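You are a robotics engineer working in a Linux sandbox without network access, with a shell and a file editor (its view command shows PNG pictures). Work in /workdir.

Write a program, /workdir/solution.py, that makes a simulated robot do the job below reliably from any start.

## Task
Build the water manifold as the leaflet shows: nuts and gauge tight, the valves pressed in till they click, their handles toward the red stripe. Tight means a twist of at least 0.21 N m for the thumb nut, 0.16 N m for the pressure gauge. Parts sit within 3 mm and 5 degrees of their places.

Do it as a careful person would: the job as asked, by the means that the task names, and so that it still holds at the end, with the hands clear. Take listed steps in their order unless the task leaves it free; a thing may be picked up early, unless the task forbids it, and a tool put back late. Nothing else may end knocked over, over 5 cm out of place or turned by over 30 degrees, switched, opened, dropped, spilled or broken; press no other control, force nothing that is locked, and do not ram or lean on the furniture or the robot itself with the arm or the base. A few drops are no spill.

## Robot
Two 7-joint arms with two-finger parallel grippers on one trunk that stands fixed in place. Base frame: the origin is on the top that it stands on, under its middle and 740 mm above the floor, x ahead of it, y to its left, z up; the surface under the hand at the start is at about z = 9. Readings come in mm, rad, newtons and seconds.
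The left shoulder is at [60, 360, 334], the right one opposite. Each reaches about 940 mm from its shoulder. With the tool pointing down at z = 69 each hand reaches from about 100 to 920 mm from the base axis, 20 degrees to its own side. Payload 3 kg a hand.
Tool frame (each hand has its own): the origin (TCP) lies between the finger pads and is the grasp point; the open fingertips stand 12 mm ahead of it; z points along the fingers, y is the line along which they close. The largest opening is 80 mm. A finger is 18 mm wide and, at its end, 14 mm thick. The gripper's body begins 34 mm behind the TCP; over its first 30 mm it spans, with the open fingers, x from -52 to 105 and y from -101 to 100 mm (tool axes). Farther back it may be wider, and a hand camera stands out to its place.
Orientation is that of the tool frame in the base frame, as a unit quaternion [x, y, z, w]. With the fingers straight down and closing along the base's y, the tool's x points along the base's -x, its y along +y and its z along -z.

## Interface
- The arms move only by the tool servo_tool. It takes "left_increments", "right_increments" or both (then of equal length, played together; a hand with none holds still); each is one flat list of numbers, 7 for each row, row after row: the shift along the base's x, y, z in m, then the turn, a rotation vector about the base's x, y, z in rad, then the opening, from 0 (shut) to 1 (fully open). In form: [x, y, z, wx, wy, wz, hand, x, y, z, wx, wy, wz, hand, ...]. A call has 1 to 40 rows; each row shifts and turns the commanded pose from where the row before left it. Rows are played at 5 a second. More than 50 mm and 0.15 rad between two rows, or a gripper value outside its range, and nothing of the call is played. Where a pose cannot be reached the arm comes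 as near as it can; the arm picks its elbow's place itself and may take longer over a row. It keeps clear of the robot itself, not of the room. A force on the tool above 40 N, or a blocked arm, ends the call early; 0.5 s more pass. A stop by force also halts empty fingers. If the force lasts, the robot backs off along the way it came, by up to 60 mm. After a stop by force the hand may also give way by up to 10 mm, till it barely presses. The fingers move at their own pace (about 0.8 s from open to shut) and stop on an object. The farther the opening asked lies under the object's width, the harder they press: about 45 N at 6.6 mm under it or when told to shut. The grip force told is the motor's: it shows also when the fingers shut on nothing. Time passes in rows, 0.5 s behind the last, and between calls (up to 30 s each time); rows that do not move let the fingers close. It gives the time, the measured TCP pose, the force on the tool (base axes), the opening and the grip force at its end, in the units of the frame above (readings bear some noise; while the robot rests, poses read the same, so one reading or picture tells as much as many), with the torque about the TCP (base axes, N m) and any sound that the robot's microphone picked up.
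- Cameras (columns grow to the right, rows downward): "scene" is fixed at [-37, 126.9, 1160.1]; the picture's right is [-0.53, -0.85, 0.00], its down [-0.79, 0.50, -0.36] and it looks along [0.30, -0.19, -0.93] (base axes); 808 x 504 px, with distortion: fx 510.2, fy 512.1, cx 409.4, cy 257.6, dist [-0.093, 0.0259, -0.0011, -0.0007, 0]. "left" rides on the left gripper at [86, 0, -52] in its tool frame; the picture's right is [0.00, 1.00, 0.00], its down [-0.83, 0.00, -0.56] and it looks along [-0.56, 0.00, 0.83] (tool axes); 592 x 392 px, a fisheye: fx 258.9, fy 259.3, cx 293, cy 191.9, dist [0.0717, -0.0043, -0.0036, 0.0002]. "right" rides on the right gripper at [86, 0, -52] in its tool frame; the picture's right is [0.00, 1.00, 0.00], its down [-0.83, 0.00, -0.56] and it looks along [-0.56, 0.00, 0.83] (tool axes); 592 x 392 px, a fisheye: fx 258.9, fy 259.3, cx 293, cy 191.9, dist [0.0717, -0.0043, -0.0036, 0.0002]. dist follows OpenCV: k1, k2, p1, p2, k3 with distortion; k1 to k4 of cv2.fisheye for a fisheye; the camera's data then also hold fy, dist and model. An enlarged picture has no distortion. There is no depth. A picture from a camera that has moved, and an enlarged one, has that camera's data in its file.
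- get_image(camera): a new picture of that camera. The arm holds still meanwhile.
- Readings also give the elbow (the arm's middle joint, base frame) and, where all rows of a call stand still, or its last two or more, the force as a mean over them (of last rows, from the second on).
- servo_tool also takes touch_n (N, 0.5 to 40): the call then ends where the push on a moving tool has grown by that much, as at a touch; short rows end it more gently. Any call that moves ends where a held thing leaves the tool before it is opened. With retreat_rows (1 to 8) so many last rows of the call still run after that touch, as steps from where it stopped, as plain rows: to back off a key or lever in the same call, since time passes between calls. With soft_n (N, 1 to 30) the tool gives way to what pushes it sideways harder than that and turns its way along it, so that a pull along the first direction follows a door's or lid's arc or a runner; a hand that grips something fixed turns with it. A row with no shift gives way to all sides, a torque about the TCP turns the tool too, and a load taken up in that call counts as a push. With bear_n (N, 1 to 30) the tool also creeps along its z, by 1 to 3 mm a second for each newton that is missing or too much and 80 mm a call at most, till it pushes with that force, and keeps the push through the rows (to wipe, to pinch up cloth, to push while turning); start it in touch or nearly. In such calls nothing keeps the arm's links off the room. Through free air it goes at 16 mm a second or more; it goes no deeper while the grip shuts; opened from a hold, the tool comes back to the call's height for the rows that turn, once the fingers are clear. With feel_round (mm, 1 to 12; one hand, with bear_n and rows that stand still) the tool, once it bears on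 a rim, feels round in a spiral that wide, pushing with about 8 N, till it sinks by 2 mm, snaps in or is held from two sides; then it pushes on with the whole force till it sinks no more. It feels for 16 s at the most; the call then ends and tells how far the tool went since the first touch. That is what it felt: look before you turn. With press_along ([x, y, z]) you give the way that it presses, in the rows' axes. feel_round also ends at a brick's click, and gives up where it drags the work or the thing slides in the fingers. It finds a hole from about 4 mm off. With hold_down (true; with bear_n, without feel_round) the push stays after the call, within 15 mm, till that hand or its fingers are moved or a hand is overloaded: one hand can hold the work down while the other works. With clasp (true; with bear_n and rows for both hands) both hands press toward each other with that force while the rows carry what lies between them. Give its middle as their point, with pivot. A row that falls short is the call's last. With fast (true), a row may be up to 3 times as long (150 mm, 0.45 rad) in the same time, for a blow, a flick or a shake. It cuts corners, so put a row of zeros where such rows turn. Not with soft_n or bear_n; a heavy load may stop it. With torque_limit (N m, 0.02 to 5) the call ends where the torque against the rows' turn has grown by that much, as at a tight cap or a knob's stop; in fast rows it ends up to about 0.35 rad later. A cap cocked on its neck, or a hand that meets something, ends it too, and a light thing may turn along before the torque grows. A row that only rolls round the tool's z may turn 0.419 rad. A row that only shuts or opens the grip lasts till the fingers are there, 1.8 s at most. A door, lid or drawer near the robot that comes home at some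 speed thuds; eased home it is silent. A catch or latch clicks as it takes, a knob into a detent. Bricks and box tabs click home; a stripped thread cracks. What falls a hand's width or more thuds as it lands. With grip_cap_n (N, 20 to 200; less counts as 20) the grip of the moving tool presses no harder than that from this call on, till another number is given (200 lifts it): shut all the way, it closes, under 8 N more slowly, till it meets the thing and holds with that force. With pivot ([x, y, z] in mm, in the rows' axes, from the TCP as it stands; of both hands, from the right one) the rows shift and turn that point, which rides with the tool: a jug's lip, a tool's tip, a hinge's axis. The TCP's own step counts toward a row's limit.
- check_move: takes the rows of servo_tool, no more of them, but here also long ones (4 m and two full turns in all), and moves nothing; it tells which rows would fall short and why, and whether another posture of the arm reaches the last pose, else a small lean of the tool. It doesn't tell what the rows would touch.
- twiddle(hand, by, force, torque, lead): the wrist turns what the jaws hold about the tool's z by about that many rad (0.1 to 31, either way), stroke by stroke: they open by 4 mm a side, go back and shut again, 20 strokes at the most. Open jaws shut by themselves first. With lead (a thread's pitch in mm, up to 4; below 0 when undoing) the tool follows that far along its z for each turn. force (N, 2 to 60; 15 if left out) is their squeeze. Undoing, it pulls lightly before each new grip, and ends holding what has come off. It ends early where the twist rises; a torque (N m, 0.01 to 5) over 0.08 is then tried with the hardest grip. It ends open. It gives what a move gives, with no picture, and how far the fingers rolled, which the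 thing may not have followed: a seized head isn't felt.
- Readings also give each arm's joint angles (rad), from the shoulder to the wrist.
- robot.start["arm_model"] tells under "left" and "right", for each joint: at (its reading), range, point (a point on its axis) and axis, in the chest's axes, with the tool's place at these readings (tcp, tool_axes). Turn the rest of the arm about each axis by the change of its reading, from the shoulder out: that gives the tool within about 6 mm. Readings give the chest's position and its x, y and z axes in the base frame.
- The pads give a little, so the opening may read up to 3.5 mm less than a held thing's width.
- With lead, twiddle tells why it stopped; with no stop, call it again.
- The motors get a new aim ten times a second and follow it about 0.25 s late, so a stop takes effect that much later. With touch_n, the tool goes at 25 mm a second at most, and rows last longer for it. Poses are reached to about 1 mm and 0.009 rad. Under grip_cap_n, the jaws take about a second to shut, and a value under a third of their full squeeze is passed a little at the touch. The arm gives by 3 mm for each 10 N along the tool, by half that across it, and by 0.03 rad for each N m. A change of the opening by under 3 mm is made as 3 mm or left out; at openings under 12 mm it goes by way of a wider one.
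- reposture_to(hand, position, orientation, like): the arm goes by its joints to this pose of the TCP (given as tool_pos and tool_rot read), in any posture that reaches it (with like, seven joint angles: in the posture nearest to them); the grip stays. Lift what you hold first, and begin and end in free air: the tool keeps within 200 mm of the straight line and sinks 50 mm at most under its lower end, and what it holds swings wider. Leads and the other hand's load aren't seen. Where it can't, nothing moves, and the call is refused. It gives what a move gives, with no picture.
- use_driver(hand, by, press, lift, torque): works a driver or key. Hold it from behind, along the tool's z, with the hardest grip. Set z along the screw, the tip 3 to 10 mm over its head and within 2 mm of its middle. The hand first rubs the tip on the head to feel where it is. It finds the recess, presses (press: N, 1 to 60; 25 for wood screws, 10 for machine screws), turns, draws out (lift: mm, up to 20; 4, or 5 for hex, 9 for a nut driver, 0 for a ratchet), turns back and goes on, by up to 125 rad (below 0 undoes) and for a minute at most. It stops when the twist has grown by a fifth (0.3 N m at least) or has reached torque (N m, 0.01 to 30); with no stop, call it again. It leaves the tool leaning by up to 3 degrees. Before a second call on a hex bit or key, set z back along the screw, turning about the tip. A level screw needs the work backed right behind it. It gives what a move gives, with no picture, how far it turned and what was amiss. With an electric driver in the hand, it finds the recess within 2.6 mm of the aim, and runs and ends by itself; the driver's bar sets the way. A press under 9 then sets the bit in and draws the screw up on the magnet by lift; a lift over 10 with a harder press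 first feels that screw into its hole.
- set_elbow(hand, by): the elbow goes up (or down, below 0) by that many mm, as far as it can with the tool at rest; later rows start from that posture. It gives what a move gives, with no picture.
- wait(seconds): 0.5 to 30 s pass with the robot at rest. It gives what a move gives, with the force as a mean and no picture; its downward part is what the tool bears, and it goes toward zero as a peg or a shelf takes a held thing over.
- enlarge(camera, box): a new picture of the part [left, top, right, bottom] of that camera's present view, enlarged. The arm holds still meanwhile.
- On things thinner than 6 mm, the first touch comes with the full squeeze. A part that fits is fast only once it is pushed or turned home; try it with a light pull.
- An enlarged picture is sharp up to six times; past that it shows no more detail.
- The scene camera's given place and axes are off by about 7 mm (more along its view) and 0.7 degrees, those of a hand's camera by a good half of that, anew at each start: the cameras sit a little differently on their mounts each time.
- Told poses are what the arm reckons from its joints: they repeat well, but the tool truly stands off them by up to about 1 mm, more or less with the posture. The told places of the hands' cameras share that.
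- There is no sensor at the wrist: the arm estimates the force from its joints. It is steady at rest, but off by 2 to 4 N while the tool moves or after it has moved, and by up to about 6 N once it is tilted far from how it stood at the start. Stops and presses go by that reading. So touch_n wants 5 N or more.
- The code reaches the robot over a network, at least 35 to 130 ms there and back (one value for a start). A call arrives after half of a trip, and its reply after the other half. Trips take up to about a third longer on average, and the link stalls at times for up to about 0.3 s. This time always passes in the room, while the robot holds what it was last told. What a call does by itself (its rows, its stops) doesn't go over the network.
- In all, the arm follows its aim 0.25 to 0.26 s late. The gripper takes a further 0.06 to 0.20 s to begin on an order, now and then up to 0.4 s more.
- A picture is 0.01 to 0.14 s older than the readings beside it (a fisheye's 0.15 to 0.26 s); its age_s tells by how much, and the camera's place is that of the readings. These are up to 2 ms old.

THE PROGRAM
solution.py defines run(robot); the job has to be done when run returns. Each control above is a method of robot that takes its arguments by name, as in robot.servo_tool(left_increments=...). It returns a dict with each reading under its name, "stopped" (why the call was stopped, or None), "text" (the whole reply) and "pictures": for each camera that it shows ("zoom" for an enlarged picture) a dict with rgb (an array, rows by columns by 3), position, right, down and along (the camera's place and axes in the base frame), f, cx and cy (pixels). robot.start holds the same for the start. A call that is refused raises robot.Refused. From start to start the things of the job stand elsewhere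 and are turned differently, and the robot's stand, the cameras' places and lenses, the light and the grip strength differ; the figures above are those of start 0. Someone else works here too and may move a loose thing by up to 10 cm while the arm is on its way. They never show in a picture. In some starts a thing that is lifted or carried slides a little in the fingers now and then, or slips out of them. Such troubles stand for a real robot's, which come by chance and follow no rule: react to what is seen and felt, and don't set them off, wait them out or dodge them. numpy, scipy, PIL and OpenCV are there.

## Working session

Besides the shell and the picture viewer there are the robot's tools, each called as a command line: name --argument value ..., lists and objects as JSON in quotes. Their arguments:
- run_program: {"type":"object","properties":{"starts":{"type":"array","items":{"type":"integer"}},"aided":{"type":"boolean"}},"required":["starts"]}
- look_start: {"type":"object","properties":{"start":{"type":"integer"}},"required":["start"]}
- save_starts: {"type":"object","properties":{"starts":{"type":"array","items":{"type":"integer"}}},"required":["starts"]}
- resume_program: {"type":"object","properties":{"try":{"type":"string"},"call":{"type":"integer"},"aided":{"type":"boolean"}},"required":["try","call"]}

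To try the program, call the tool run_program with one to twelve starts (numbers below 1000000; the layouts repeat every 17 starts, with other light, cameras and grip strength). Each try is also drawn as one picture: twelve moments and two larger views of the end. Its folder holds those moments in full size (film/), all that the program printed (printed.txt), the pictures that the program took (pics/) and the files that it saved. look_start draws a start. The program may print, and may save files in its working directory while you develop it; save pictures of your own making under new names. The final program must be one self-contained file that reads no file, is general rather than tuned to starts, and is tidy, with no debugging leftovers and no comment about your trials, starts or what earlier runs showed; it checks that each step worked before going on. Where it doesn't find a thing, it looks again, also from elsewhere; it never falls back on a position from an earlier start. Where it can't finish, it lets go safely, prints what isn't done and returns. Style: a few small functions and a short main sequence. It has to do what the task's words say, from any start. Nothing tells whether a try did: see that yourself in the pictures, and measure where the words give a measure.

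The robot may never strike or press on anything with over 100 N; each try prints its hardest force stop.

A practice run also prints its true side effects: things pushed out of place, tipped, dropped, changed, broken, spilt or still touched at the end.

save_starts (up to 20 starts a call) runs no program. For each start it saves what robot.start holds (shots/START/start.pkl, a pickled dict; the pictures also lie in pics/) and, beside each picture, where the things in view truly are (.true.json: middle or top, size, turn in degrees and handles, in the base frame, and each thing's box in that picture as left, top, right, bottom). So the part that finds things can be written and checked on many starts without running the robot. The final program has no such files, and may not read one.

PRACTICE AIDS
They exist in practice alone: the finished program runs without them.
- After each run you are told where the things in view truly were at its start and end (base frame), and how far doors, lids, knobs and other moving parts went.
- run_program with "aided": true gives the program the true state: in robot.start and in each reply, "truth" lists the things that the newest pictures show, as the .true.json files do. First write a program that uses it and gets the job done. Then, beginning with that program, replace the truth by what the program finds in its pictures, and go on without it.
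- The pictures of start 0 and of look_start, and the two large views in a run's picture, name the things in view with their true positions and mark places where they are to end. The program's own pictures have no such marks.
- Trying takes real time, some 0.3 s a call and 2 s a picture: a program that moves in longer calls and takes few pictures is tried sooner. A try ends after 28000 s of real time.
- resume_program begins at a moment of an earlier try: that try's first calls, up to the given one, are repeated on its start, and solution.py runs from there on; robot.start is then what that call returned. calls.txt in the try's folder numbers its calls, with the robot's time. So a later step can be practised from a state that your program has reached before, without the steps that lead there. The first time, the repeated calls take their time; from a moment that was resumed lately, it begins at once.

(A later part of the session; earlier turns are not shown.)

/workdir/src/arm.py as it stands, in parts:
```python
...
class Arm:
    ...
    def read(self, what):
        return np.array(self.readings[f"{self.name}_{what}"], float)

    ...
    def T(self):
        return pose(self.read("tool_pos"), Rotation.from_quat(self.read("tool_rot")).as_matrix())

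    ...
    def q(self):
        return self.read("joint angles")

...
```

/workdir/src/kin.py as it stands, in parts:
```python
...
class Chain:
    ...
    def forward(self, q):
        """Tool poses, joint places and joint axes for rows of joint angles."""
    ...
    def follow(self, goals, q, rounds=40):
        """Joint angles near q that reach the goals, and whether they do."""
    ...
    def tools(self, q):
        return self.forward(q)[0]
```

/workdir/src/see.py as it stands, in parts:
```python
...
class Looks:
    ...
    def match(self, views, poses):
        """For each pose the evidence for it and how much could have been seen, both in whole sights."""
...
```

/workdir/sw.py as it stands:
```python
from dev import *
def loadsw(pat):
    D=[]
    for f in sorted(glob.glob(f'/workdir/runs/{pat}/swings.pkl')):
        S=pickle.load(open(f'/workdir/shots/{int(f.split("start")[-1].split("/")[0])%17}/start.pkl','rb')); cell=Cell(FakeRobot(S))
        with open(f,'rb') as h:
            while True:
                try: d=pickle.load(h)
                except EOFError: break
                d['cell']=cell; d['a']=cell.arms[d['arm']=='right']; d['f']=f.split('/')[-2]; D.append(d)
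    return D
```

```bash
cd /workdir && cat src/main.py src/shapes.py; cat devlog.py
```

```text
# ---------------------------------------------------------------- putting parts in

PITCH = 1.5


@dataclasses.dataclass
class Step:
    """One part to put in: its seat on its base, how high over it the part enters and rests, and what makes it fast."""
    name: str
    base: str
    seat: np.ndarray
    enters: float
    rests: float = 0
    fasten: object = None


def back_out(arm, why):
    """Lift the held part off its place and tell the trouble."""
    arm.slide(arm.load.kind.hover @ arm.T, touch_n=15)
    raise Trouble(f"the {arm.load.kind.name} {why}")


def aim(cell, arm, base, seat):
    """See the held part and its place in the same picture; the tool's pose with the part seated."""
    view = measure_hold(cell, arm)
    if not arm.sure:
        back_out(arm, "has slid in the fingers")
    others = [thing for thing in cell.things() if thing[1] is not base.T] + [(arm.load.kind.shape, arm.T @ inv(arm.hold))]
    place, fits = base.kind.fit([view], base.T, others, np.diag([.1, .1, .02, .002, .002, .005]), (3, 2, 1.2))
    note("aim", (place @ seat - base.T @ seat)[:3, 3], "q %.2f" % fits)
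    return place @ seat @ arm.hold


def put_in(cell, arm, base, step):
    """Bring the held part over its place and lower it till it rests there; the tool's pose with the part seated."""
    kind = arm.load.kind
    _, (k,), (q,) = placings(cell, arm, kind, base.T @ step.seat @ kind.turns, arm.hold[None], [arm.gap])
    seat = step.seat @ kind.turns[k]
    travel(cell, arm, q)
    for height in (step.enters + 10, step.enters + 3):
        seated = aim(cell, arm, base, seat)
        arm.slide(shift(z=height) @ seated, 4, touch_n=8)
    arm.slide(shift(z=step.rests - 3) @ seated, 2, touch_n=6)
    note("left", (arm.T - seated)[:3, 3])
    if (arm.T - seated)[2, 3] > step.rests + 2.5:
        arm.play((0, 0, 0), (0, 0, 0), 3, bear_n=8, feel_round=3, press_along=[0, 0, -1])
        note("left after feeling", (arm.T - seated)[:3, 3])
    if (arm.T - seated)[2, 3] > step.rests + 2.5 or arm.gap < arm.width - 4:
        back_out(arm, "does not go in")
    return seated


def catch_thread(arm):
    """Turn the part about its own axis under a light push, see by a pull that it has caught, and centre the open hand on it."""
    ahead = np.array([arm.chain.low[6], arm.chain.high[6]]) - arm.q[6]
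    roll = np.clip((ahead * (arm.chain.axis[6] @ arm.chain.tool[:3, 2])).max() - 0.1, 0.5, 2.4)
    offset = (arm.T @ inv(arm.hold) - arm.T)[:3, 3] * [1, 1, 0]
    axis = arm.T[:3, 3] + offset
    arm.play((0, 0, 0), -Z * roll / 20, 20, bear_n=6, pivot=offset.tolist())
    started = arm.T
    reply = arm.slide(shift(z=6) @ started, 0.6, touch_n=9)
    note("pull", reply["stopped"], (arm.T - started)[:3, 3])
    if (arm.T - started)[2, 3] > 3:
        back_out(arm, "has not caught its thread")
    arm.slide(started, 1, touch_n=6)
    arm.grip(arm.width + 8)
    arm.slide(pose((*axis[:2], arm.T[2, 3]), Z * heading(arm.T[:3, 1])) @ spin(Z, -np.pi / 2) @ DOWN, 1, touch_n=8)


def screw(torque, arm, seated):
    """Turn the part down on its thread till it is tight."""
    catch_thread(arm)
    for _ in range(6):
        if (left := (arm.T - seated)[2, 3]) > -4.5:
            reply = arm.call("twiddle", hand=arm.name, by=float(np.clip(4.5 * left, 8, 28)), lead=0.9 * PITCH, torque=torque)
            note("left", (arm.T - seated)[:3, 3])
            if "twist" in (reply["stopped"] or ""):
                return True
    return False


def press(arm, seated):
    """Push the part home till it clicks."""
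    for force in (30, 37):
        reply = arm.slide(shift(z=-15) @ seated, 1, touch_n=force)
        note("left", (arm.T - seated)[:3, 3])
        if "snap" in reply["text"] or "click" in reply["text"]:
            return True
    return False


def sits(cell, arm, part, goal):
    """Whether pictures from two sides show the part at its goal."""
    arm.rest()
    views = look_about(cell, apply(goal, part.kind.centre), 180 + part.kind.radius / 2, cell.look(arm))
    part.T, quality = part.kind.fit(views, goal, cell.things(part), np.diag([.3, .3, .3, .05, .05, .3]), (5, 3, 2, 1.2))
    distance, angle = apart(part.T, goal)
    note("sits", part.kind.name, (part.T - goal)[:3, 3], np.degrees(rotvec(part.T @ inv(goal))), "q %.2f" % quality, err(cell, part.kind, part.T))
    return quality > 0.35 and distance < 2.8 and angle < 0.08


def install(cell, step):
    """Fetch a part, put it in, make it fast and see that it sits."""
    kind = kinds()[step.name]
    base = next((part for part in cell.parts if part.kind.name == step.base), cell.plate)
    goals = base.T @ step.seat @ kind.turns
    arm = fetch(cell, kind, goals)
    part, seated = arm.load, put_in(cell, arm, base, step)
    fast = step.fasten and step.fasten(arm, seated)
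    let_go(arm, TIGHT + 1)
    goal = min(goals, key=lambda goal: apart(goal, part.T)[1])
    part.placed = sits(cell, arm, part, goal) and (fast or not step.fasten) or bool(fast)
    if not part.placed:
        raise Trouble(f"the {kind.name} does not sit in its place")


STEPS = [Step("blue bar", "plate", shift(45, 0, 26.2), 18), Step("red bar", "plate", shift(-45, 0, 26.2), 18),
         *(Step("strap", "plate", shift(0, y, 47.2), 24) for y in STUDS),
         *(Step("nut", "plate", shift(0, y, 64), 16, 8, functools.partial(screw, 0.33)) for y in STUDS),
         Step("gauge", "blue bar", shift(0, GAUGE_PORT, 37.8), 8, 4.5, functools.partial(screw, 0.27)),
         *(Step(f"{colour} valve", f"{colour} bar", pose((0, y, 30.8), Z * np.pi), 15, 7, press)
           for colour in ("blue", "red") for y in PORTS)]


def persist(cell, action, *arguments):
    """Try an action till it works, eight times at most."""
    for attempt in range(8):
        try:
            return action(cell, *arguments)
        except Trouble as trouble:
            print(f"Trouble: {trouble}")
            note("TROUBLE", trouble)
            with contextlib.suppress(Trouble):
                recover(cell, keep=attempt % 2 == 0)
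    raise Trouble("given up")


def run(robot):
    cell, todo = Cell(robot), list(STEPS)
    cell.start = robot.start
    with contextlib.suppress(Trouble):
        survey(cell)
        seek_missing(cell, cell.plate.T[:3, 3])
        while todo:
            save(cell, "s%d" % (13 - len(todo)))
            persist(cell, install, todo[0])
            todo.pop(0)
    for arm in cell.arms:
        with contextlib.suppress(Trouble):
            recover(cell, keep=False)
            park(cell, arm, [cell.other(arm).q])
    print("Not done: " + ", ".join(step.name for step in todo) if todo else "The manifold is built.")
    final(cell)


def gaps(shape, poses, things, far=60.0):
    """The room (mm, at most far) between a shape at each of its poses and the things."""
    poses = np.asarray(poses).reshape(-1, 4, 4)
    room, centres, radii = np.full(len(poses), float(far)), np.array([a.centre for a in shape]), [a.radius for a in shape]
    for solids, T in things:
        M = inv(T) @ poses
        places = centres @ M[:, :3, :3].swapaxes(1, 2) + M[:, None, :3, 3]
        for b in solids:
            close = b.height(places).max(-1) - radii < room[:, None]
            for k in np.flatnonzero(close.any(0)):
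                a, near = shape[k], close[:, k]
                R, t = M[near, :3, :3], M[near, None, :3, 3]
                split = np.maximum(b.height(a.points @ R.swapaxes(1, 2) + t).min(1).max(1),
                                   a.height((b.points - t) @ R).min(1).max(1))
                room[near] = np.minimum(room[near], split)
    return room


@functools.cache
def hand_shape(gap, back=0):
    """Fingers, body, camera and wrist in the tool frame, with the space they pass as they draw back that far."""
    profile = [(9, 0, 12), (9, 14, 12), (9, 14, -2), (11, 0, -34), (11, 27, -34)]
    shape = [Solid(None, [(sx * x, sy * (gap / 2 + y), z) for x, y, z in profile for sx in (1, -1)]) for sy in (1, -1)]
    shape += [mirrored([(17, 98, -34), (21, 102, -42), (24, 102, -160), (44, 20, -160)], (1, -1)),
              mirrored([(20, 15, -104), (70, 15, -62), (92, 15, -48), (103, 15, -48), (114, 15, -72), (94, 15, -90)]),
              box(None, (-53, -20), (-19, 19), (-100, -45), 1), rod(None, 100, (-260, -108), sides=12)]
    return [Solid(None, np.vstack([solid.points, solid.points - back * Z])) for solid in shape]


def bar_shape(colour):
    shape = [box(colour, (-14.6, 14.6), (-160, 159.5), (0.2, 29.7), 0.6),
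             rod("brass", 26.2, (159.5, 167.5), (15, 0), 1), rod("brass", 20.6, (167.5, 185.2), (15, 0), 1, 0.7)]
    shape += [box(colour, (-18.5, 18.5), (y - 3, y + 3), (0.2, 30.8), 0.4) for y in (-118.7, 118.7)]
    for y in PORTS:
        shape += [rod(colour, 28, (29.7, 45), (0, y), bevel=0.5), rod("bore", 15.9, (44.9, 45.05), (0, y))]
    if colour == "blue":
        shape += [rod("brass", 24.6, (29.7, 45.3), (0, GAUGE_PORT), bevel=0.5),
                  rod("bore", 12.2, (45.2, 45.35), (0, GAUGE_PORT))]
    return shape


def valve_shape(colour):
    return [rod("brass", 15.3, (0, 14.7), bevel=1), rod("brass", 24.5, (14.7, 19)),
            box(colour, (-11.7, 11.7), (-11.7, 11.7), (19, 50.5), 1.2), rod(colour, 22, (50.5, 66.8), bevel=1),
            rod("pale", 18, (66.8, 67)), rod(colour, 10, (67, 67.05)), rod("brass", 8.5, (11.7, 18), (0, 35), 0),
            box("pale", (18, 23.8), (-5.3, 5.3), (20, 54.6), 0.8)]


def plate_shape():
    """x runs from the red stripe to the blue one, y toward the inlets."""
    shape = [box("grey", (-103, 103), (-190, 190), (0, 18)),
             box("blue", (70.2, 91.8), (-19.8, 109.8), (18, 18.1)), box("red", (-91.8, -70.2), (-19.8, 109.8), (18, 18.1))]
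    for y in STUDS:
        span = (y - 11.8, y + 11.8)
        shape += [box("dark", x, span, (18, top), 0.6) for x, top in
                  [((-69.8, 69.8), 26.2), ((-29.1, 29.1), 43.7), ((61, 69.7), 43.7), ((-69.7, -61), 43.7)]]
        shape.append(rod("pale", 8.2, (43.7, 79.5), (0, y), bevel=1))
    return shape


LENS = [Solid(None, [(86, y, -52) for y in (-15, 15)] + [(x, y, z) for x, z in ((80, -26), (60, -42)) for y in (-20, 20)])]
STUDS, PORTS, GAUGE_PORT = (135.0, -135.0), (91.8, 35.8, -20.2), -83.3
PLATE = plate_shape()
STRAP = [box("pale", (-67.8, 67.8), (-12, 12), (16.8, 16.9)), box("pale", (-61.8, 61.8), (-12, 12), (8.8, 8.9)),
         box("steel", (-67.8, 67.8), (-12, 12), (8.9, 16.8)), rod("bore", 9.4, (8.75, 16.95)),
         box("steel", (61.8, 67.8), (-12, 12), (0, 8.9)), box("steel", (-67.8, -61.8), (-12, 12), (0, 8.9))]
NUT = [rod("brass", 17, (0, 7)), rod("dark", 31.3, (7, 18.9), bevel=0.3)]
GAUGE = [rod("brass", 11.5, (0, 8)), rod("brass", 20, (8, 19.5)), rod("pale", 49, (19.5, 19.6)),
         rod("chrome", 50, (19.6, 41.7)), rod("pale", 49.4, (41.7, 41.8))]
BLOCK = [box("brown", (-108, 108), (-108, 108), (0, 20))]
LEAFLET = [Solid("print", [(x, y, z) for x, z in [(0, 0), (134, 265), (193, 0)] for y in (-210, 210)])]
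TABLE = [box("wood", (-2000, 2000), (-2000, 2000), (-100, 0))]
WALLS = [box(None, (480, 900), (-2000, 2000), (0, 1500)), box(None, (-1000, 900), (-1200, -800), (0, 1500)),
         box(None, (140, 900), (-2000, 2000), (730, 1500))]
POLE = [rod(None, 104, (0, 90), sides=12), box(None, (-120, 72), (-36, 36), (90, 122)),
        box(None, (-200, 25), (-45, 45), (122, 1200))]
FOOT = [Solid(None, np.vstack([rod(None, 148, (0, 20), sides=16).points, rod(None, 120, (20, 140), sides=16).points])),
        mirrored([(-155, 70, 0), (-155, 70, 90), (-15, 96, 0), (-15, 96, 25), (-60, 96, 25), (0, 60, 140)]),
        rod(None, 120, (140, 390), sides=16)]


# ==== dev
import pickle,time,os
np.set_printoptions(precision=2,suppress=True,linewidth=200)
_LOG=open('log.txt','w'); _N=[0]; _T0=time.time(); _VIEWS=[]; _TR=[]
def note(*a):
    print('  #',*a,file=_LOG,flush=True)
_call=Arm.call
def _logged(self,control,**k):
    try: r=_call(self,control,**k)
    except Trouble as e:
        print('REFUSED',self.name,e,file=_LOG,flush=True); raise
    _N[0]+=1
    if control not in('wait',):
        extra={a:b for a,b in k.items() if 'increments' not in a and a not in('position','orientation','like','hand','camera')}
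        inc=k.get(self.name+'_increments')
        known=('time_s','left_','right_','chest','left ','right ','stops so far','truth')
        txt=' | '.join(l[:230] for l in r['text'].split('\n') if l and not l.startswith(known)) if control not in('get_image','enlarge') else len(_VIEWS)
        print(_N[0],'%.0fs/%.0f'%(self.readings['time_s'],time.time()-_T0),self.name[0].upper(),control[:6],extra or '',('d=%s'%(np.array(inc[:3])*len(inc)/7*1000)) if inc else '',self.T[:3,3],'F',self.read('contact_force'),'gap',self.gap,txt,file=_LOG,flush=True)
    return r
Arm.call=_logged
_look=Cell.look
def _look2(self,arm,points=None):
    v=_look(self,arm,points); pic=list(arm.readings['pictures'].values())[0]
    _VIEWS.append(1)
    tr=arm.readings.get('truth'); _TR[:]=[tr]+_TR[:8]
    pickle.dump(dict(truth=tr,pic=pic,h=arm.name,mount=arm.mount,tool=v.tool,gap=arm.gap,q=[a.q for a in self.arms],gaps=[a.gap for a in self.arms],hold=arm.hold if arm.load else None,load=arm.load and arm.load.kind.name,
       plate=self.plate and self.plate.T,parts=[(p.kind.name,p.T,p.placed) for p in self.parts]),open('v%03d.pkl'%(len(_VIEWS)-1),'wb'))
    return v
Cell.look=_look2
def save(cell,name):
    ix=lambda p:None if p is None else cell.parts.index(p)
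    S=dict(n=_N[0],plate=cell.plate.T,fix=[T for _,T in cell.fixtures[4:]],parts=[(p.kind.name,p.T,p.placed) for p in cell.parts],arms=[(a.mount,a.opening,ix(a.load),a.hold,a.camera) for a in cell.arms],start={k:v for k,v in cell.start.items()} if name=='s0' else None)
    pickle.dump(S,open(name+'.pkl','wb')); print('SAVED',name,'call',_N[0],file=_LOG,flush=True)
def restore(robot,path):
    S=pickle.load(open(path,'rb')); S['start']=pickle.load(open(os.path.dirname(path)+'/s0.pkl','rb'))['start']; now=robot.start; _N[0]=S['n']
    class R:
        start=S['start']
        def __getattr__(s,k): return getattr(robot,k)
    cell=Cell(R()); cell.start=S['start']; cell.arms[0].readings.update(now)
    cell.plate=Part(Looks(PLATE,6),S['plate']); cell.unseen.clear()
    cell.fixtures+=[(PLATE,cell.plate.T),(WALLS,cell.plate.T),(BLOCK,S['fix'][0]),(LEAFLET,S['fix'][1])]
    for n,T,pl in S['parts']:
        cell.parts.append(Part(kinds()[n],T)); cell.parts[-1].placed=pl
    for a,(m,o,l,h,c) in zip(cell.arms,S['arms']): a.mount,a.opening,a.load,a.hold=m,o,None if l is None else cell.parts[l],h
    return cell
def truth(cell,word):
    for t in cell.arms[0].readings.get('truth') or []:
        if word in str(t.get('name')): note('TRUTH',{k:v for k,v in t.items() if k not in ('box','boxes')})

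_NAMES={'red bar':'hot water manifold','blue bar':'cold water manifold','red valve':'hot outlet valve','blue valve':'cold outlet valve','nut':'thumb nut','gauge':'pressure gauge','strap':'clamp strap'}
def err(cell,kind,T):
    c=apply(T,kind.centre); best=None
    for tr in _TR:
        ts=[t for t in tr or [] if t['name']==_NAMES[kind.name]]
        if ts:
            t=min(ts,key=lambda t:np.linalg.norm(c-t['centre']))
            if best is None or np.linalg.norm(c-t['centre'])<np.linalg.norm(c-best['centre'])-30: best=t
    if best is None: return ''
    return 'ERR %s tilt %.0f/%s'%(np.round(c-best['centre'],1),np.degrees(np.arccos(np.clip(T[2,2],-1,1))),best.get('tilt'))
def final(cell):
        r=cell.arms[0].call('get_image',camera='scene'); tr=r.get('truth') or []
        for t in tr: note('END',t['name'],apply(inv(cell.plate.T),t['centre']).round(1),t['yaw'],t.get('tilt'))
_SW=[]; _swing=Arm.swing; _ARMS=[]
_cinit=Cell.__init__
def _cinit2(self,robot):
    _cinit(self,robot); _ARMS[:]=self.arms
Cell.__init__=_cinit2
def _swing2(self,q):
    o=_ARMS[self is _ARMS[0]]
    d=dict(arm=self.name,q0=self.q,q1=np.array(q),oq=o.q,gap=self.gap,ogap=o.gap,load=self.load and self.load.kind.name,hold=self.hold if self.load else None,n=_N[0],ok=False)
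    try:
        r=_swing(self,q); d['ok']=r is not False; d['q2']=self.q; return r
    finally:
        _SW.append(d)
        with open('swings.pkl','ab') as f: pickle.dump(d,f)
Arm.swing=_swing2
def which(robot,run='022'):
    import glob
    for p in sorted(glob.glob(f'/workdir/runs/{run}_start*/s0.pkl')):
        S=pickle.load(open(p,'rb'))
        if np.allclose(S['start']['left_tool_pos'],robot.start['left_tool_pos']) and np.allclose(S['start']['right_tool_pos'],robot.start['right_tool_pos']): return p
```

```bash
cd /workdir && export OMP_NUM_THREADS=1 OPENBLAS_NUM_THREADS=1 && for s in 4 14 15 16; do d=runs/025_start$s; [ -d $d ] && echo $d && grep -c "goal reached" $d/log.txt; grep "goal FAILED" $d/log.txt | sort | uniq -c | sort -rn | head -5; grep PARTLY $d/log.txt | sort | uniq -c; grep REFUSED $d/log.txt | cut -c1-260 | sed 's/[0-9.-]\+/N/g' | sort | uniq -c | sort -rn | head -5; done
```

```text
runs/025_start4
235
      1   # goal FAILED the right arm stopped on its way: stopped (right hand): the held thing left the tool; the commanded pose is now the measured one
      1   # goal FAILED refused for good
      4   # PARTLY 0.25
      4   # PARTLY 0.4
      4   # PARTLY 0.55
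      5   # PARTLY 0.7
      3   # PARTLY 0.85
     70 REFUSED right reposture_to was refused: it found no way there; nothing moved
runs/025_start14
98
      2   # PARTLY 0.12
     12   # PARTLY 0.25
     19   # PARTLY 0.4
      9   # PARTLY 0.55
     10   # PARTLY 0.7
     16   # PARTLY 0.85
    211 REFUSED right reposture_to was refused: it found no way there; nothing moved
runs/025_start15
303grep: runs/025_start16/log.txt: No such file or directory
grep: runs/025_start16/log.txt: No such file or directory
grep: runs/025_start16/log.txt: No such file or directory
```

```bash
cd /workdir && export OMP_NUM_THREADS=1 OPENBLAS_NUM_THREADS=1 && cat > a_.py <<'EOF'
from sw import *
D=[d for d in loadsw('025_*')+loadsw('024_*')+loadsw('022_*') if d['load']]
# drop swings after the nut fell
out=[];drop=set()
for d in D:
    if d['f']=='025_start4' and d['gap']<20: continue
    out.append(d)
D=out
print(len(D),sum(not d['ok'] for d in D))
F={}
for d in D:
    a=d['a']; q=np.linspace(d['q0'],d['q1'],40); T,P,A=a.chain.forward(q)
    f={}
    R=T[:,:3,:3]
    # up direction in tool frame
    up=R[:,2,:]
    ang=lambda u,v:np.arccos(np.clip((u*v).sum(-1),-1,1))
    f['tilt_from_start']=ang(up,up[0]).max()
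    f['tilt_end']=ang(up[-1],up[0])
    f['tilt_excess']=ang(up,up[0]).max()-ang(up[-1],up[0])
    f['tilt_min_both']=np.minimum(ang(up,up[0]),ang(up,up[-1])).max()
    f['detour_up']=(ang(up,up[0])+ang(up,up[-1])).max()-ang(up[-1],up[0])
    rel=lambda A,B:norm(Rotation.from_matrix(A@B.T).as_rotvec(),axis=-1)
    f['rot_from_start']=rel(R,R[0]).max(); f['rot_end']=rel(R,R[0])[-1]
    f['rot_excess']=f['rot_from_start']-f['rot_end']
    f['rot_detour']=(rel(R,R[0])+rel(R,R[-1])).max()-f['rot_end']
    z=R[:,:,2]
    f['z_from_start']=ang(z,z[0]).max(); f['z_excess']=ang(z,z[0]).max()-ang(z[-1],z[0]); f['z_detour']=(ang(z,z[0])+ang(z,z[-1])).max()-ang(z[-1],z[0])
    dn=np.arccos(-z[:,2]); f['down_max']=dn.max(); f['down_excess']=dn.max()-max(dn[0],dn[-1])
    p=T[:,:3,3]; f['sink']=min(p[0,2],p[-1,2])-p[:,2].min(); f['off']=norm(p-np.linspace(p[0],p[-1],40),axis=1).max(); f['len']=norm(p[-1]-p[0])
    for i in range(7): f['dq%d'%(i+1)]=abs(d['q1'][i]-d['q0'][i])
    f['dqmax']=np.abs(d['q1']-d['q0']).max(); f['-q6']=-q[:,5].min()
    for k,v in f.items(): F.setdefault(k,[]).append(v)
bad=np.array([not d['ok'] for d in D])
res=[]
for k,v in F.items():
    v=np.array(v); o=np.argsort(v); b=bad[o]
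    e=np.concatenate([[0],np.cumsum(b)])+((~b).sum()-np.concatenate([[0],np.cumsum(~b)]))
    i=e.argmin(); res.append((e[i],k,v[o][min(i,len(v)-1)],b[:i].sum(),(~b[i:]).sum()))
for r in sorted(res)[:12]: print(r)
pickle.dump((F,bad),open('F.pkl','wb'))
EOF
python3 a_.py
```

```text
1040 434
(np.int64(225), '-q6', np.float64(0.12002549948759939), np.int64(54), np.int64(171))
(np.int64(304), 'detour_up', np.float64(0.049415427684723845), np.int64(171), np.int64(133))
(np.int64(320), 'rot_end', np.float64(1.4688414232476656), np.int64(198), np.int64(122))
(np.int64(320), 'rot_from_start', np.float64(1.4688414232476656), np.int64(198), np.int64(122))
(np.int64(321), 'tilt_min_both', np.float64(0.47293171152437635), np.int64(224), np.int64(97))
(np.int64(325), 'dqmax', np.float64(1.4415733597092115), np.int64(248), np.int64(77))
(np.int64(326), 'dq5', np.float64(1.2213673619135363), np.int64(268), np.int64(58))
(np.int64(330), 'down_excess', np.float64(0.00040622635829579146), np.int64(278), np.int64(52))
(np.int64(330), 'tilt_from_start', np.float64(0.8384088944605718), np.int64(208), np.int64(122))
(np.int64(331), 'tilt_end', np.float64(0.8384088944605718), np.int64(209), np.int64(122))
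(np.int64(348), 'z_detour', np.float64(0.07348789731160688), np.int64(295), np.int64(53))
(np.int64(349), 'tilt_excess', np.float64(0.0), np.int64(110), np.int64(239))
```

```bash
cd /workdir && export OMP_NUM_THREADS=1 OPENBLAS_NUM_THREADS=1 && cat > a_.py <<'EOF'
from sw import *
import re
D=loadsw('025_start14')
L=open('runs/025_start14/log.txt').read().split('\n')
tm={}
for l in L:
    m=re.match(r'(\d+) (\d+)s/',l)
    if m: tm[int(m[1])]=int(m[2])
for d in D[20:140]:
    a=d['a']; T=a.chain.tools(np.array([d['q0'],d['q1']]))
    print('ok ' if d['ok'] else 'REF', d['q0'].round(2), d['q1'].round(2), '%.2f'%np.abs(d['q2']-d['q1']).max() if d['ok'] else '', (tm.get(d['n']+1,0)-tm.get(d['n'],0)) if d['ok'] else '')
EOF
python3 a_.py
```

```text
ok  [ 0.7  -0.3  -0.84  2.67  0.34 -0.48 -0.8 ] [ 0.71 -0.02 -0.99  2.66  2.05 -0.44  0.01] 0.04 6
REF [ 0.75 -0.02 -1.03  2.66  2.05 -0.44  0.  ] [ 0.42 -0.25 -0.97  2.41  2.44  0.48 -1.56]  
REF [ 0.75 -0.02 -1.03  2.66  2.05 -0.44  0.  ] [ 0.47 -0.22 -0.98  2.45  2.38  0.34 -1.33]  
REF [ 0.75 -0.02 -1.03  2.66  2.05 -0.44  0.  ] [ 0.52 -0.18 -0.99  2.48  2.32  0.21 -1.09]  
REF [ 0.75 -0.02 -1.03  2.66  2.05 -0.44  0.  ] [ 0.57 -0.15 -1.    2.52  2.27  0.07 -0.86]  
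REF [ 0.75 -0.02 -1.03  2.66  2.05 -0.44  0.  ] [ 0.62 -0.11 -1.01  2.56  2.21 -0.07 -0.62]  
ok  [ 0.75 -0.02 -1.03  2.66  2.05 -0.44  0.  ] [ 0.67 -0.08 -1.01  2.59  2.15 -0.21 -0.39] 0.06 2
REF [ 0.65 -0.09 -0.99  2.61  2.09 -0.21 -0.32] [ 0.42 -0.25 -0.97  2.41  2.44  0.48 -1.56]  
REF [ 0.65 -0.09 -0.99  2.61  2.09 -0.21 -0.32] [ 0.46 -0.23 -0.97  2.44  2.39  0.38 -1.37]  
REF [ 0.65 -0.09 -0.99  2.61  2.09 -0.21 -0.32] [ 0.49 -0.2  -0.98  2.47  2.34  0.28 -1.19]  
REF [ 0.65 -0.09 -0.99  2.61  2.09 -0.21 -0.32] [ 0.53 -0.18 -0.98  2.5   2.28  0.17 -1.  ]  
ok  [ 0.65 -0.09 -0.99  2.61  2.09 -0.21 -0.32] [ 0.56 -0.15 -0.98  2.53  2.23  0.07 -0.82] 0.06 2
ok  [ 0.5  -0.15 -0.92  2.54  2.2   0.08 -0.78] [ 0.42 -0.25 -0.97  2.41  2.44  0.48 -1.56] 0.07 1
ok  [ 0.35 -0.23 -0.9   2.41  2.44  0.49 -1.53] [-0.37 -0.33  0.83  2.34  1.5   0.33 -0.52] 0.05 4
REF [-0.32 -0.31  0.79  2.35  1.5   0.31 -0.54] [ 0.87 -0.12 -0.45  2.67  2.16 -0.39  1.07]  
REF [-0.32 -0.31  0.79  2.35  1.5   0.31 -0.54] [ 0.69 -0.15 -0.26  2.62  2.06 -0.28  0.83]  
REF [-0.32 -0.31  0.79  2.35  1.5   0.31 -0.54] [ 0.51 -0.18 -0.08  2.57  1.96 -0.18  0.59]  
REF [-0.32 -0.31  0.79  2.35  1.5   0.31 -0.54] [ 0.33 -0.21  0.11  2.52  1.86 -0.07  0.34]  
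ok  [-0.32 -0.31  0.79  2.35  1.5   0.31 -0.54] [ 0.15 -0.24  0.29  2.47  1.76  0.03  0.1 ] 0.02 3
REF [ 0.14 -0.24  0.31  2.47  1.75  0.03  0.11] [ 0.87 -0.12 -0.45  2.67  2.16 -0.39  1.07]  
REF [ 0.14 -0.24  0.31  2.47  1.75  0.03  0.11] [ 0.76 -0.14 -0.33  2.64  2.09 -0.32  0.92]  
REF [ 0.14 -0.24  0.31  2.47  1.75  0.03  0.11] [ 0.65 -0.15 -0.22  2.61  2.03 -0.26  0.78]  
REF [ 0.14 -0.24  0.31  2.47  1.75  0.03  0.11] [ 0.54 -0.17 -0.11  2.58  1.97 -0.2   0.64]  
ok  [ 0.14 -0.24  0.31  2.47  1.75  0.03  0.11] [ 0.43 -0.19  0.01  2.55  1.91 -0.14  0.49] 0.05 2
ok  [ 0.38 -0.19  0.05  2.55  1.94 -0.13  0.47] [ 0.87 -0.12 -0.45  2.67  2.16 -0.39  1.07] 0.04 1
REF [ 0.83 -0.11 -0.41  2.66  2.19 -0.38  1.03] [ 0.85  0.55 -1.19  2.18  2.43 -0.24  1.02]  
REF [ 0.83 -0.11 -0.41  2.66  2.19 -0.38  1.03] [ 0.85  0.45 -1.07  2.25  2.39 -0.26  1.02]  
ok  [ 0.83 -0.11 -0.41  2.66  2.19 -0.38  1.03] [ 0.85  0.35 -0.95  2.32  2.36 -0.29  1.02] 0.08 3
ok  [ 0.83  0.34 -0.92  2.34  2.28 -0.29  1.1 ] [ 0.85  0.55 -1.19  2.18  2.43 -0.24  1.02] 0.21 2
REF [ 0.86  0.53 -1.17  2.23  2.23 -0.24  1.23] [ 0.04 -0.32 -0.15  2.72 -0.12 -0.21 -1.08]  
REF [ 0.86  0.53 -1.17  2.23  2.23 -0.24  1.23] [ 0.16 -0.19 -0.3   2.64  0.23 -0.21 -0.73]  
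REF [ 0.86  0.53 -1.17  2.23  2.23 -0.24  1.23] [ 0.29 -0.06 -0.45  2.57  0.58 -0.22 -0.39]  
REF [ 0.86  0.53 -1.17  2.23  2.23 -0.24  1.23] [ 0.41  0.06 -0.61  2.5   0.94 -0.22 -0.04]  
REF [ 0.86  0.53 -1.17  2.23  2.23 -0.24  1.23] [ 0.53  0.19 -0.76  2.42  1.29 -0.23  0.31]  
ok  [ 0.86  0.53 -1.17  2.23  2.23 -0.24  1.23] [ 0.66  0.32 -0.91  2.35  1.64 -0.23  0.65] 0.06 2
REF [ 0.65  0.32 -0.9   2.37  1.59 -0.24  0.71] [ 0.04 -0.32 -0.15  2.72 -0.12 -0.21 -1.08]  
REF [ 0.65  0.32 -0.9   2.37  1.59 -0.24  0.71] [ 0.13 -0.22 -0.26  2.66  0.13 -0.21 -0.81]  
REF [ 0.65  0.32 -0.9   2.37  1.59 -0.24  0.71] [ 0.22 -0.13 -0.38  2.61  0.39 -0.22 -0.54]  
REF [ 0.65  0.32 -0.9   2.37  1.59 -0.24  0.71] [ 0.32 -0.03 -0.49  2.56  0.65 -0.22 -0.28]  
ok  [ 0.65  0.32 -0.9   2.37  1.59 -0.24  0.71] [ 0.41  0.06 -0.6   2.51  0.9  -0.23 -0.01] 0.04 3
REF [ 0.44  0.06 -0.64  2.51  0.9  -0.22  0.  ] [ 0.04 -0.32 -0.15  2.72 -0.12 -0.21 -1.08]  
REF [ 0.44  0.06 -0.64  2.51  0.9  -0.22  0.  ] [ 0.1  -0.26 -0.22  2.69  0.03 -0.21 -0.92]  
REF [ 0.44  0.06 -0.64  2.51  0.9  -0.22  0.  ] [ 0.16 -0.21 -0.3   2.65  0.18 -0.21 -0.76]  
REF [ 0.44  0.06 -0.64  2.51  0.9  -0.22  0.  ] [ 0.22 -0.15 -0.37  2.62  0.34 -0.21 -0.59]  
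ok  [ 0.44  0.06 -0.64  2.51  0.9  -0.22  0.  ] [ 0.28 -0.09 -0.44  2.59  0.49 -0.22 -0.43] 0.13 1
REF [ 0.38 -0.09 -0.51  2.57  0.62 -0.21 -0.55] [ 0.04 -0.32 -0.15  2.72 -0.12 -0.21 -1.08]  
ok  [ 0.38 -0.09 -0.51  2.57  0.62 -0.21 -0.55] [ 0.09 -0.29 -0.2   2.69 -0.01 -0.21 -1.  ] 0.22 3
ok  [ 0.17 -0.29 -0.22  2.69  0.21 -0.21 -1.19] [ 0.04 -0.32 -0.15  2.72 -0.12 -0.21 -1.08] 0.26 1
ok  [ 0.11 -0.32 -0.15  2.72  0.14 -0.21 -1.3 ] [-0.34  0.11  0.29  2.27  0.71  0.56 -2.09] 0.02 4
ok  [-0.32  0.11  0.27  2.27  0.71  0.56 -2.08] [ 0.56 -0.07 -0.52  2.59  0.77  0.09 -2.45] 0.02 2
REF [ 0.55 -0.07 -0.51  2.59  0.78  0.09 -2.46] [ 0.19 -0.37 -0.58  2.63  1.67  0.9  -1.34]  
REF [ 0.55 -0.07 -0.51  2.59  0.78  0.09 -2.46] [ 0.25 -0.33 -0.57  2.63  1.54  0.78 -1.51]  
REF [ 0.55 -0.07 -0.51  2.59  0.78  0.09 -2.46] [ 0.3  -0.28 -0.56  2.62  1.4   0.65 -1.68]  
ok  [ 0.55 -0.07 -0.51  2.59  0.78  0.09 -2.46] [ 0.35 -0.24 -0.55  2.61  1.27  0.53 -1.85] 0.00 3
ok  [ 0.35 -0.24 -0.55  2.61  1.27  0.54 -1.84] [ 0.19 -0.37 -0.58  2.63  1.67  0.9  -1.34] 0.01 1
ok  [ 0.2  -0.38 -0.6   2.63  1.66  0.89 -1.34] [ 0.04 -0.17  0.64  2.24  0.34  0.62 -0.03] 0.04 3
ok  [ 0.07 -0.17  0.6   2.24  0.34  0.62 -0.03] [ 0.42 -0.01 -0.07  2.64 -0.5   0.49 -0.71] 0.27 3
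ok  [ 0.15 -0.01  0.2   2.64 -0.5   0.49 -0.71] [ 0.05 -0.16 -0.5   2.52 -1.17  0.26 -2.08] 0.05 2
ok  [-0.   -0.16 -0.45  2.52 -1.16  0.25 -2.09] [-0.72  0.19 -0.01  2.23  0.67  0.84 -1.54] 0.06 4
ok  [-0.67  0.19 -0.07  2.23  0.68  0.84 -1.54] [-0.38 -0.32 -0.2   2.61 -1.69  0.52 -0.88] 0.03 4
ok  [-0.41 -0.32 -0.17  2.61 -1.68  0.51 -0.88] [ 0.41 -0.36 -1.04  2.35  0.41  0.74 -1.67] 0.00 4
REF [ 0.41 -0.36 -1.04  2.35  0.4   0.74 -1.67] [-0.65  0.16  0.27  2.72 -0.46 -0.29 -1.95]  
REF [ 0.41 -0.36 -1.04  2.35  0.4   0.74 -1.67] [-0.49  0.08  0.08  2.66 -0.33 -0.13 -1.91]  
ok  [ 0.41 -0.36 -1.04  2.35  0.4   0.74 -1.67] [-0.33  0.   -0.12  2.61 -0.2   0.02 -1.87] 0.12 2
ok  [-0.21  0.   -0.24  2.6  -0.21  0.03 -1.86] [-0.65  0.16  0.27  2.72 -0.46 -0.29 -1.95] 0.10 2
ok  [-0.56  0.16  0.18  2.71 -0.54 -0.29 -1.88] [ 0.47 -0.19 -0.93  2.27  0.44  0.81 -1.13] 0.03 4
ok  [ 0.44 -0.18 -0.91  2.27  0.45  0.82 -1.14] [ 0.17 -0.12 -0.32  2.33  1.49  0.31  1.24] 0.06 6
ok  [ 0.22 -0.12 -0.37  2.33  1.49  0.31  1.24] [-0.64  0.01  0.1   2.26  1.25  0.7   1.41] 0.22 2
ok  [-0.42  0.01 -0.12  2.26  1.25  0.7   1.4 ] [ 0.65 -0.24 -0.9   2.76  0.64  0.42  1.47] 0.04 2
ok  [ 0.61 -0.23 -0.85  2.76  0.66  0.43  1.45] [-0.88  0.16  0.49  2.14 -0.41  0.43  0.72] 0.06 4
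ok  [-0.82  0.15  0.43  2.14 -0.38  0.43  0.7 ] [ 0.14  0.2  -0.5   2.42  0.85  0.34 -0.13] 0.03 2
ok  [ 0.11  0.2  -0.47  2.43  0.84  0.34 -0.13] [ 0.24 -0.06 -0.91  2.48  0.11  0.64  1.12] 0.11 3
ok  [ 0.13 -0.05 -0.8   2.47  0.13  0.65  1.1 ] [-0.39 -0.09  0.04  2.3  -1.55  0.3   0.54] 0.13 3
ok  [-0.26 -0.09 -0.08  2.31 -1.53  0.32  0.52] [ 0.75 -0.04 -1.14  2.67 -1.2  -0.15  0.1 ] 0.20 4
REF [ 0.56 -0.04 -0.95  2.69 -1.13 -0.16  0.03] [ 0.47  0.32  0.31  1.96 -2.74 -0.1   0.49]  
REF [ 0.56 -0.04 -0.95  2.69 -1.13 -0.16  0.03] [ 0.48  0.27  0.12  2.07 -2.5  -0.11  0.42]  
ok  [ 0.56 -0.04 -0.95  2.69 -1.13 -0.16  0.03] [ 0.5   0.22 -0.07  2.18 -2.26 -0.11  0.35] 0.08 5
ok  [ 0.43  0.21 -0.01  2.2  -2.18 -0.1   0.27] [ 0.47  0.32  0.31  1.96 -2.74 -0.1   0.49] 0.08 2
REF [ 0.44  0.32  0.32  1.96 -2.67 -0.09  0.41] [ 0.37  0.03 -0.2   2.53 -2.29 -0.1   1.44]  
ok  [ 0.44  0.32  0.32  1.96 -2.67 -0.09  0.41] [ 0.38  0.07 -0.12  2.45 -2.35 -0.1   1.29] 0.07 4
ok  [ 0.37  0.07 -0.11  2.46 -2.29 -0.09  1.22] [ 0.37  0.03 -0.2   2.53 -2.29 -0.1   1.44] 0.09 1
ok  [ 0.29  0.03 -0.11  2.53 -2.28 -0.1   1.43] [-0.5  -0.02  0.78  2.42 -1.85  0.27  0.91] 0.05 3
REF [-0.45 -0.02  0.74  2.42 -1.85  0.27  0.91] [-0.12  0.04 -0.2   2.31 -2.1   0.14 -1.23]  
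ok  [-0.45 -0.02  0.74  2.42 -1.85  0.27  0.91] [-0.17  0.03 -0.06  2.33 -2.07  0.16 -0.91] 0.06 5
ok  [-0.11  0.03 -0.12  2.33 -2.05  0.16 -0.92] [-0.12  0.04 -0.2   2.31 -2.1   0.14 -1.23] 0.03 1
ok  [-0.16  0.04 -0.17  2.31 -2.12  0.14 -1.22] [ 0.02 -0.21  0.58  2.56 -2.18 -0.23 -1.35] 0.04 3
REF [-0.02 -0.22  0.62  2.56 -2.18 -0.24 -1.33] [ 0.47  0.21 -0.61  2.29 -2.66 -0.08 -1.96]  
REF [-0.02 -0.22  0.62  2.56 -2.18 -0.24 -1.33] [ 0.4   0.15 -0.42  2.33 -2.59 -0.1  -1.86]  
REF [-0.02 -0.22  0.62  2.56 -2.18 -0.24 -1.33] [ 0.32  0.08 -0.24  2.37 -2.52 -0.13 -1.77]  
REF [-0.02 -0.22  0.62  2.56 -2.18 -0.24 -1.33] [ 0.25  0.02 -0.06  2.41 -2.44 -0.15 -1.68]  
ok  [-0.02 -0.22  0.62  2.56 -2.18 -0.24 -1.33] [ 0.18 -0.04  0.13  2.45 -2.37 -0.18 -1.58] 0.10 2
REF [ 0.08 -0.04  0.22  2.46 -2.34 -0.18 -1.61] [ 0.47  0.21 -0.61  2.29 -2.66 -0.08 -1.96]  
ok  [ 0.08 -0.04  0.22  2.46 -2.34 -0.18 -1.61] [ 0.41  0.17 -0.48  2.32 -2.61 -0.09 -1.9 ] 0.03 2
ok  [ 0.38  0.18 -0.46  2.32 -2.59 -0.09 -1.94] [ 0.47  0.21 -0.61  2.29 -2.66 -0.08 -1.96] 0.07 1
REF [ 0.44  0.2  -0.58  2.3  -2.61 -0.07 -2.02] [-0.65  0.05 -0.33  2.18 -2.01 -0.39 -2.63]  
REF [ 0.44  0.2  -0.58  2.3  -2.61 -0.07 -2.02] [-0.49  0.07 -0.36  2.2  -2.1  -0.34 -2.54]  
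ok  [ 0.44  0.2  -0.58  2.3  -2.61 -0.07 -2.02] [-0.32  0.09 -0.4   2.21 -2.19 -0.29 -2.45] 0.03 2
ok  [-0.34  0.09 -0.38  2.2  -2.22 -0.29 -2.41] [-0.65  0.05 -0.33  2.18 -2.01 -0.39 -2.63] 0.12 2
ok  [-0.54  0.05 -0.44  2.18 -1.99 -0.39 -2.64] [ 0.6   0.26 -0.21  2.1  -1.81 -0.39 -2.48] 0.06 3
REF [ 0.54  0.26 -0.15  2.1  -1.84 -0.37 -2.46] [-0.06 -0.14  0.2   2.61 -1.54 -0.03 -0.54]  
REF [ 0.54  0.26 -0.15  2.1  -1.84 -0.37 -2.46] [ 0.03 -0.08  0.15  2.54 -1.59 -0.08 -0.82]  
REF [ 0.54  0.26 -0.15  2.1  -1.84 -0.37 -2.46] [ 0.12 -0.02  0.1   2.46 -1.63 -0.13 -1.11]  
REF [ 0.54  0.26 -0.15  2.1  -1.84 -0.37 -2.46] [ 0.21  0.04  0.04  2.38 -1.67 -0.18 -1.4 ]  
REF [ 0.54  0.26 -0.15  2.1  -1.84 -0.37 -2.46] [ 0.3   0.1  -0.01  2.31 -1.72 -0.23 -1.69]  
ok  [ 0.54  0.26 -0.15  2.1  -1.84 -0.37 -2.46] [ 0.39  0.16 -0.06  2.23 -1.76 -0.28 -1.98] 0.01 2
REF [ 0.39  0.16 -0.06  2.22 -1.77 -0.28 -1.97] [-0.06 -0.14  0.2   2.61 -1.54 -0.03 -0.54]  
REF [ 0.39  0.16 -0.06  2.22 -1.77 -0.28 -1.97] [ 0.01 -0.1   0.16  2.55 -1.58 -0.07 -0.75]  
REF [ 0.39  0.16 -0.06  2.22 -1.77 -0.28 -1.97] [ 0.08 -0.05  0.12  2.5  -1.61 -0.11 -0.97]  
REF [ 0.39  0.16 -0.06  2.22 -1.77 -0.28 -1.97] [ 0.14 -0.    0.08  2.44 -1.64 -0.14 -1.18]  
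ok  [ 0.39  0.16 -0.06  2.22 -1.77 -0.28 -1.97] [ 0.21  0.04  0.04  2.38 -1.68 -0.18 -1.4 ] 0.16 2
REF [ 0.36  0.03 -0.11  2.42 -1.52 -0.18 -1.56] [-0.06 -0.14  0.2   2.61 -1.54 -0.03 -0.54]  
ok  [ 0.36  0.03 -0.11  2.42 -1.52 -0.18 -1.56] [ 0.   -0.12  0.15  2.58 -1.54 -0.05 -0.69] 0.01 2
ok  [ 0.01 -0.12  0.14  2.58 -1.55 -0.05 -0.68] [-0.06 -0.14  0.2   2.61 -1.54 -0.03 -0.54] 0.06 1
REF [ 0.   -0.14  0.14  2.61 -1.54 -0.02 -0.54] [ 0.9  -0.23 -0.7   2.3  -0.78  0.85  1.5 ]  
REF [ 0.   -0.14  0.14  2.61 -1.54 -0.02 -0.54] [ 0.76 -0.22 -0.58  2.35 -0.89  0.72  1.19]  
REF [ 0.   -0.14  0.14  2.61 -1.54 -0.02 -0.54] [ 0.63 -0.2  -0.45  2.39 -1.    0.59  0.88]  
ok  [ 0.   -0.14  0.14  2.61 -1.54 -0.02 -0.54] [ 0.49 -0.19 -0.32  2.44 -1.12  0.46  0.58] 0.02 4
ok  [ 0.47 -0.19 -0.3   2.44 -1.12  0.45  0.57] [ 0.9  -0.23 -0.7   2.3  -0.78  0.85  1.5 ] 0.08 2
ok  [ 0.82 -0.22 -0.63  2.31 -0.75  0.84  1.48] [ 0.63 -0.15  0.44  2.47 -1.06  0.72  0.07] 0.02 3
ok  [ 0.65 -0.14  0.42  2.46 -1.06  0.73  0.08] [ 0.1  -0.15 -0.2   2.27 -1.09  0.68 -0.56] 0.03 2
```

```bash
cd /workdir && export OMP_NUM_THREADS=1 OPENBLAS_NUM_THREADS=1 && cat > a_.py <<'EOF'
from sw import *
D=[d for d in loadsw('025_*')+loadsw('024_*') if d['load'] and not(d['f']=='025_start4' and d['gap']<20)]
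F={}
for d in D:
    a=d['a']; q=np.linspace(d['q0'],d['q1'],40); T,P,A=a.chain.forward(q)
    f={}; R=T[:,:3,:3]; p=T[:,:3,3]
    ang=lambda u,v:np.arccos(np.clip((u*v).sum(-1),-1,1))
    rel=Rotation.from_matrix(R[-1]@R[0].T).as_rotvec(); s=np.linspace(0,1,40)
    S=Rotation.from_rotvec(s[:,None]*rel).as_matrix()@R[0]
    f['slerp_dev']=norm(Rotation.from_matrix(R@S.swapaxes(1,2)).as_rotvec(),axis=1).max()
    f['slerp_up']=ang(R[:,2],S[:,2]).max(); f['slerp_z']=ang(R[:,:,2],S[:,:,2]).max()
    line=np.linspace(p[0],p[-1],40); f['off']=norm(p-line,axis=1).max()
    # Cartesian tracking
    G=np.tile(np.eye(4),(40,1,1)); G[:,:3,:3]=S; G[:,:3,3]=line
    qq,ok=a.chain.follow(G,q,12); f['track_fail']=(~ok).sum(); f['track_dev']=np.abs(qq-q).max()
    w=P[:,5]; f['wrist_sink']=min(w[0,2],w[-1,2])-w[:,2].min()
    f['sink']=min(p[0,2],p[-1,2])-p[:,2].min()
    for i in range(7): f['dq%d'%(i+1)]=abs(d['q1'][i]-d['q0'][i])
    f['dq57']=abs((d['q1']-d['q0'])[[4,6]]@[1,1]); f['dq5-7']=abs((d['q1']-d['q0'])[[4,6]]@[1,-1]); f['dqn']=norm(d['q1']-d['q0'])
    f['dqmax']=np.abs(d['q1']-d['q0']).max(); f['-q6']=-q[:,5].min(); f['-q6goal']=-q[-1,5]; f['-|q6|']=-np.abs(q[:,5]).min()
    up=R[:,2]; f['tilt_end']=ang(up[-1],up[0]); f['rot']=norm(rel); f['zend']=ang(R[0,:,2],R[-1,:,2])
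    dn=np.arccos(-R[:,2,2]); f['dn0']=dn[0]; f['dn1']=dn[-1]; f['ddn']=abs(dn[0]-dn[-1]); f['dnmax']=dn.max()
    f['len']=norm(p[-1]-p[0])
    for k,v in f.items(): F.setdefault(k,[]).append(v)
bad=np.array([not d['ok'] for d in D]); print(len(D),bad.sum())
for k,v in F.items():
    v=np.array(v); t=np.quantile(v[bad],[0.01,0.05,.5]); print('%-12s'%k,t.round(2),'ok below',[(v[~bad]<x).mean().round(2) for x in t], 'ok max',np.quantile(v[~bad],[.9,.99]).round(2))
pickle.dump((F,bad),open('F.pkl','wb'))
EOF
python3 a_.py
```

```text
1040 434
slerp_dev    [0.01 0.02 0.11] ok below [np.float64(0.19), np.float64(0.3), np.float64(0.8)] ok max [0.17 3.07]
slerp_up     [0.01 0.02 0.11] ok below [np.float64(0.19), np.float64(0.32), np.float64(0.82)] ok max [0.16 0.52]
slerp_z      [0.01 0.02 0.11] ok below [np.float64(0.18), np.float64(0.31), np.float64(0.8)] ok max [0.16 0.47]
off          [ 3.06  5.6  40.12] ok below [np.float64(0.1), np.float64(0.17), np.float64(0.77)] ok max [ 62.09 117.7 ]
track_fail   [0. 0. 0.] ok below [np.float64(0.0), np.float64(0.0), np.float64(0.0)] ok max [ 0.   19.95]
track_dev    [0.12 0.15 0.7 ] ok below [np.float64(0.33), np.float64(0.44), np.float64(0.96)] ok max [0.43 2.32]
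wrist_sink   [0. 0. 0.] ok below [np.float64(0.0), np.float64(0.0), np.float64(0.0)] ok max [ 0.  10.9]
sink         [0. 0. 0.] ok below [np.float64(0.0), np.float64(0.0), np.float64(0.0)] ok max [ 0.   17.82]
dq1          [0.01 0.03 0.33] ok below [np.float64(0.05), np.float64(0.09), np.float64(0.59)] ok max [0.72 1.25]
dq2          [0.   0.02 0.18] ok below [np.float64(0.02), np.float64(0.06), np.float64(0.5)] ok max [0.52 0.82]
dq3          [0.02 0.05 0.44] ok below [np.float64(0.05), np.float64(0.14), np.float64(0.72)] ok max [0.73 1.36]
dq4          [0.   0.01 0.18] ok below [np.float64(0.01), np.float64(0.03), np.float64(0.54)] ok max [0.51 1.01]
dq5          [0.04 0.11 0.98] ok below [np.float64(0.09), np.float64(0.2), np.float64(0.81)] ok max [1.21 1.98]
dq6          [0.01 0.02 0.32] ok below [np.float64(0.04), np.float64(0.09), np.float64(0.69)] ok max [0.63 0.92]
dq7          [0.03 0.15 0.87] ok below [np.float64(0.03), np.float64(0.17), np.float64(0.71)] ok max [1.44 2.51]
dq57         [0.03 0.17 1.48] ok below [np.float64(0.03), np.float64(0.15), np.float64(0.83)] ok max [1.86 3.42]
dq5-7        [0.01 0.03 0.86] ok below [np.float64(0.02), np.float64(0.05), np.float64(0.63)] ok max [1.95 3.35]
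dqn          [0.65 0.82 1.83] ok below [np.float64(0.18), np.float64(0.28), np.float64(0.83)] ok max [2.06 2.99]
dqmax        [0.42 0.56 1.33] ok below [np.float64(0.17), np.float64(0.27), np.float64(0.81)] ok max [1.53 2.51]
-q6          [-0.77 -0.07  0.28] ok below [np.float64(0.09), np.float64(0.59), np.float64(0.84)] ok max [0.38 0.52]
-q6goal      [-1.03 -0.69  0.1 ] ok below [np.float64(0.06), np.float64(0.21), np.float64(0.76)] ok max [0.29 0.51]
-|q6|        [-0.77 -0.31 -0.01] ok below [np.float64(0.09), np.float64(0.48), np.float64(0.84)] ok max [-0. -0.]
tilt_end     [0.   0.29 0.85] ok below [np.float64(0.02), np.float64(0.28), np.float64(0.8)] ok max [1.08 1.87]
rot          [0.25 0.53 1.55] ok below [np.float64(0.08), np.float64(0.25), np.float64(0.82)] ok max [2.05 2.87]
zend         [0.   0.08 0.43] ok below [np.float64(0.01), np.float64(0.12), np.float64(0.55)] ok max [0.88 1.23]
dn0          [0.   0.   0.74] ok below [np.float64(0.02), np.float64(0.04), np.float64(0.67)] ok max [1.01 1.55]
dn1          [0.   0.   0.71] ok below [np.float64(0.06), np.float64(0.08), np.float64(0.62)] ok max [1.   1.54]
ddn          [0.   0.01 0.22] ok below [np.float64(0.03), np.float64(0.09), np.float64(0.48)] ok max [0.7  1.07]
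dnmax        [0.33 0.42 0.87] ok below [np.float64(0.16), np.float64(0.21), np.float64(0.69)] ok max [1.11 1.73]
len          [ 41.21  60.91 236.74] ok below [np.float64(0.06), np.float64(0.1), np.float64(0.56)] ok max [436.83 597.38]
```

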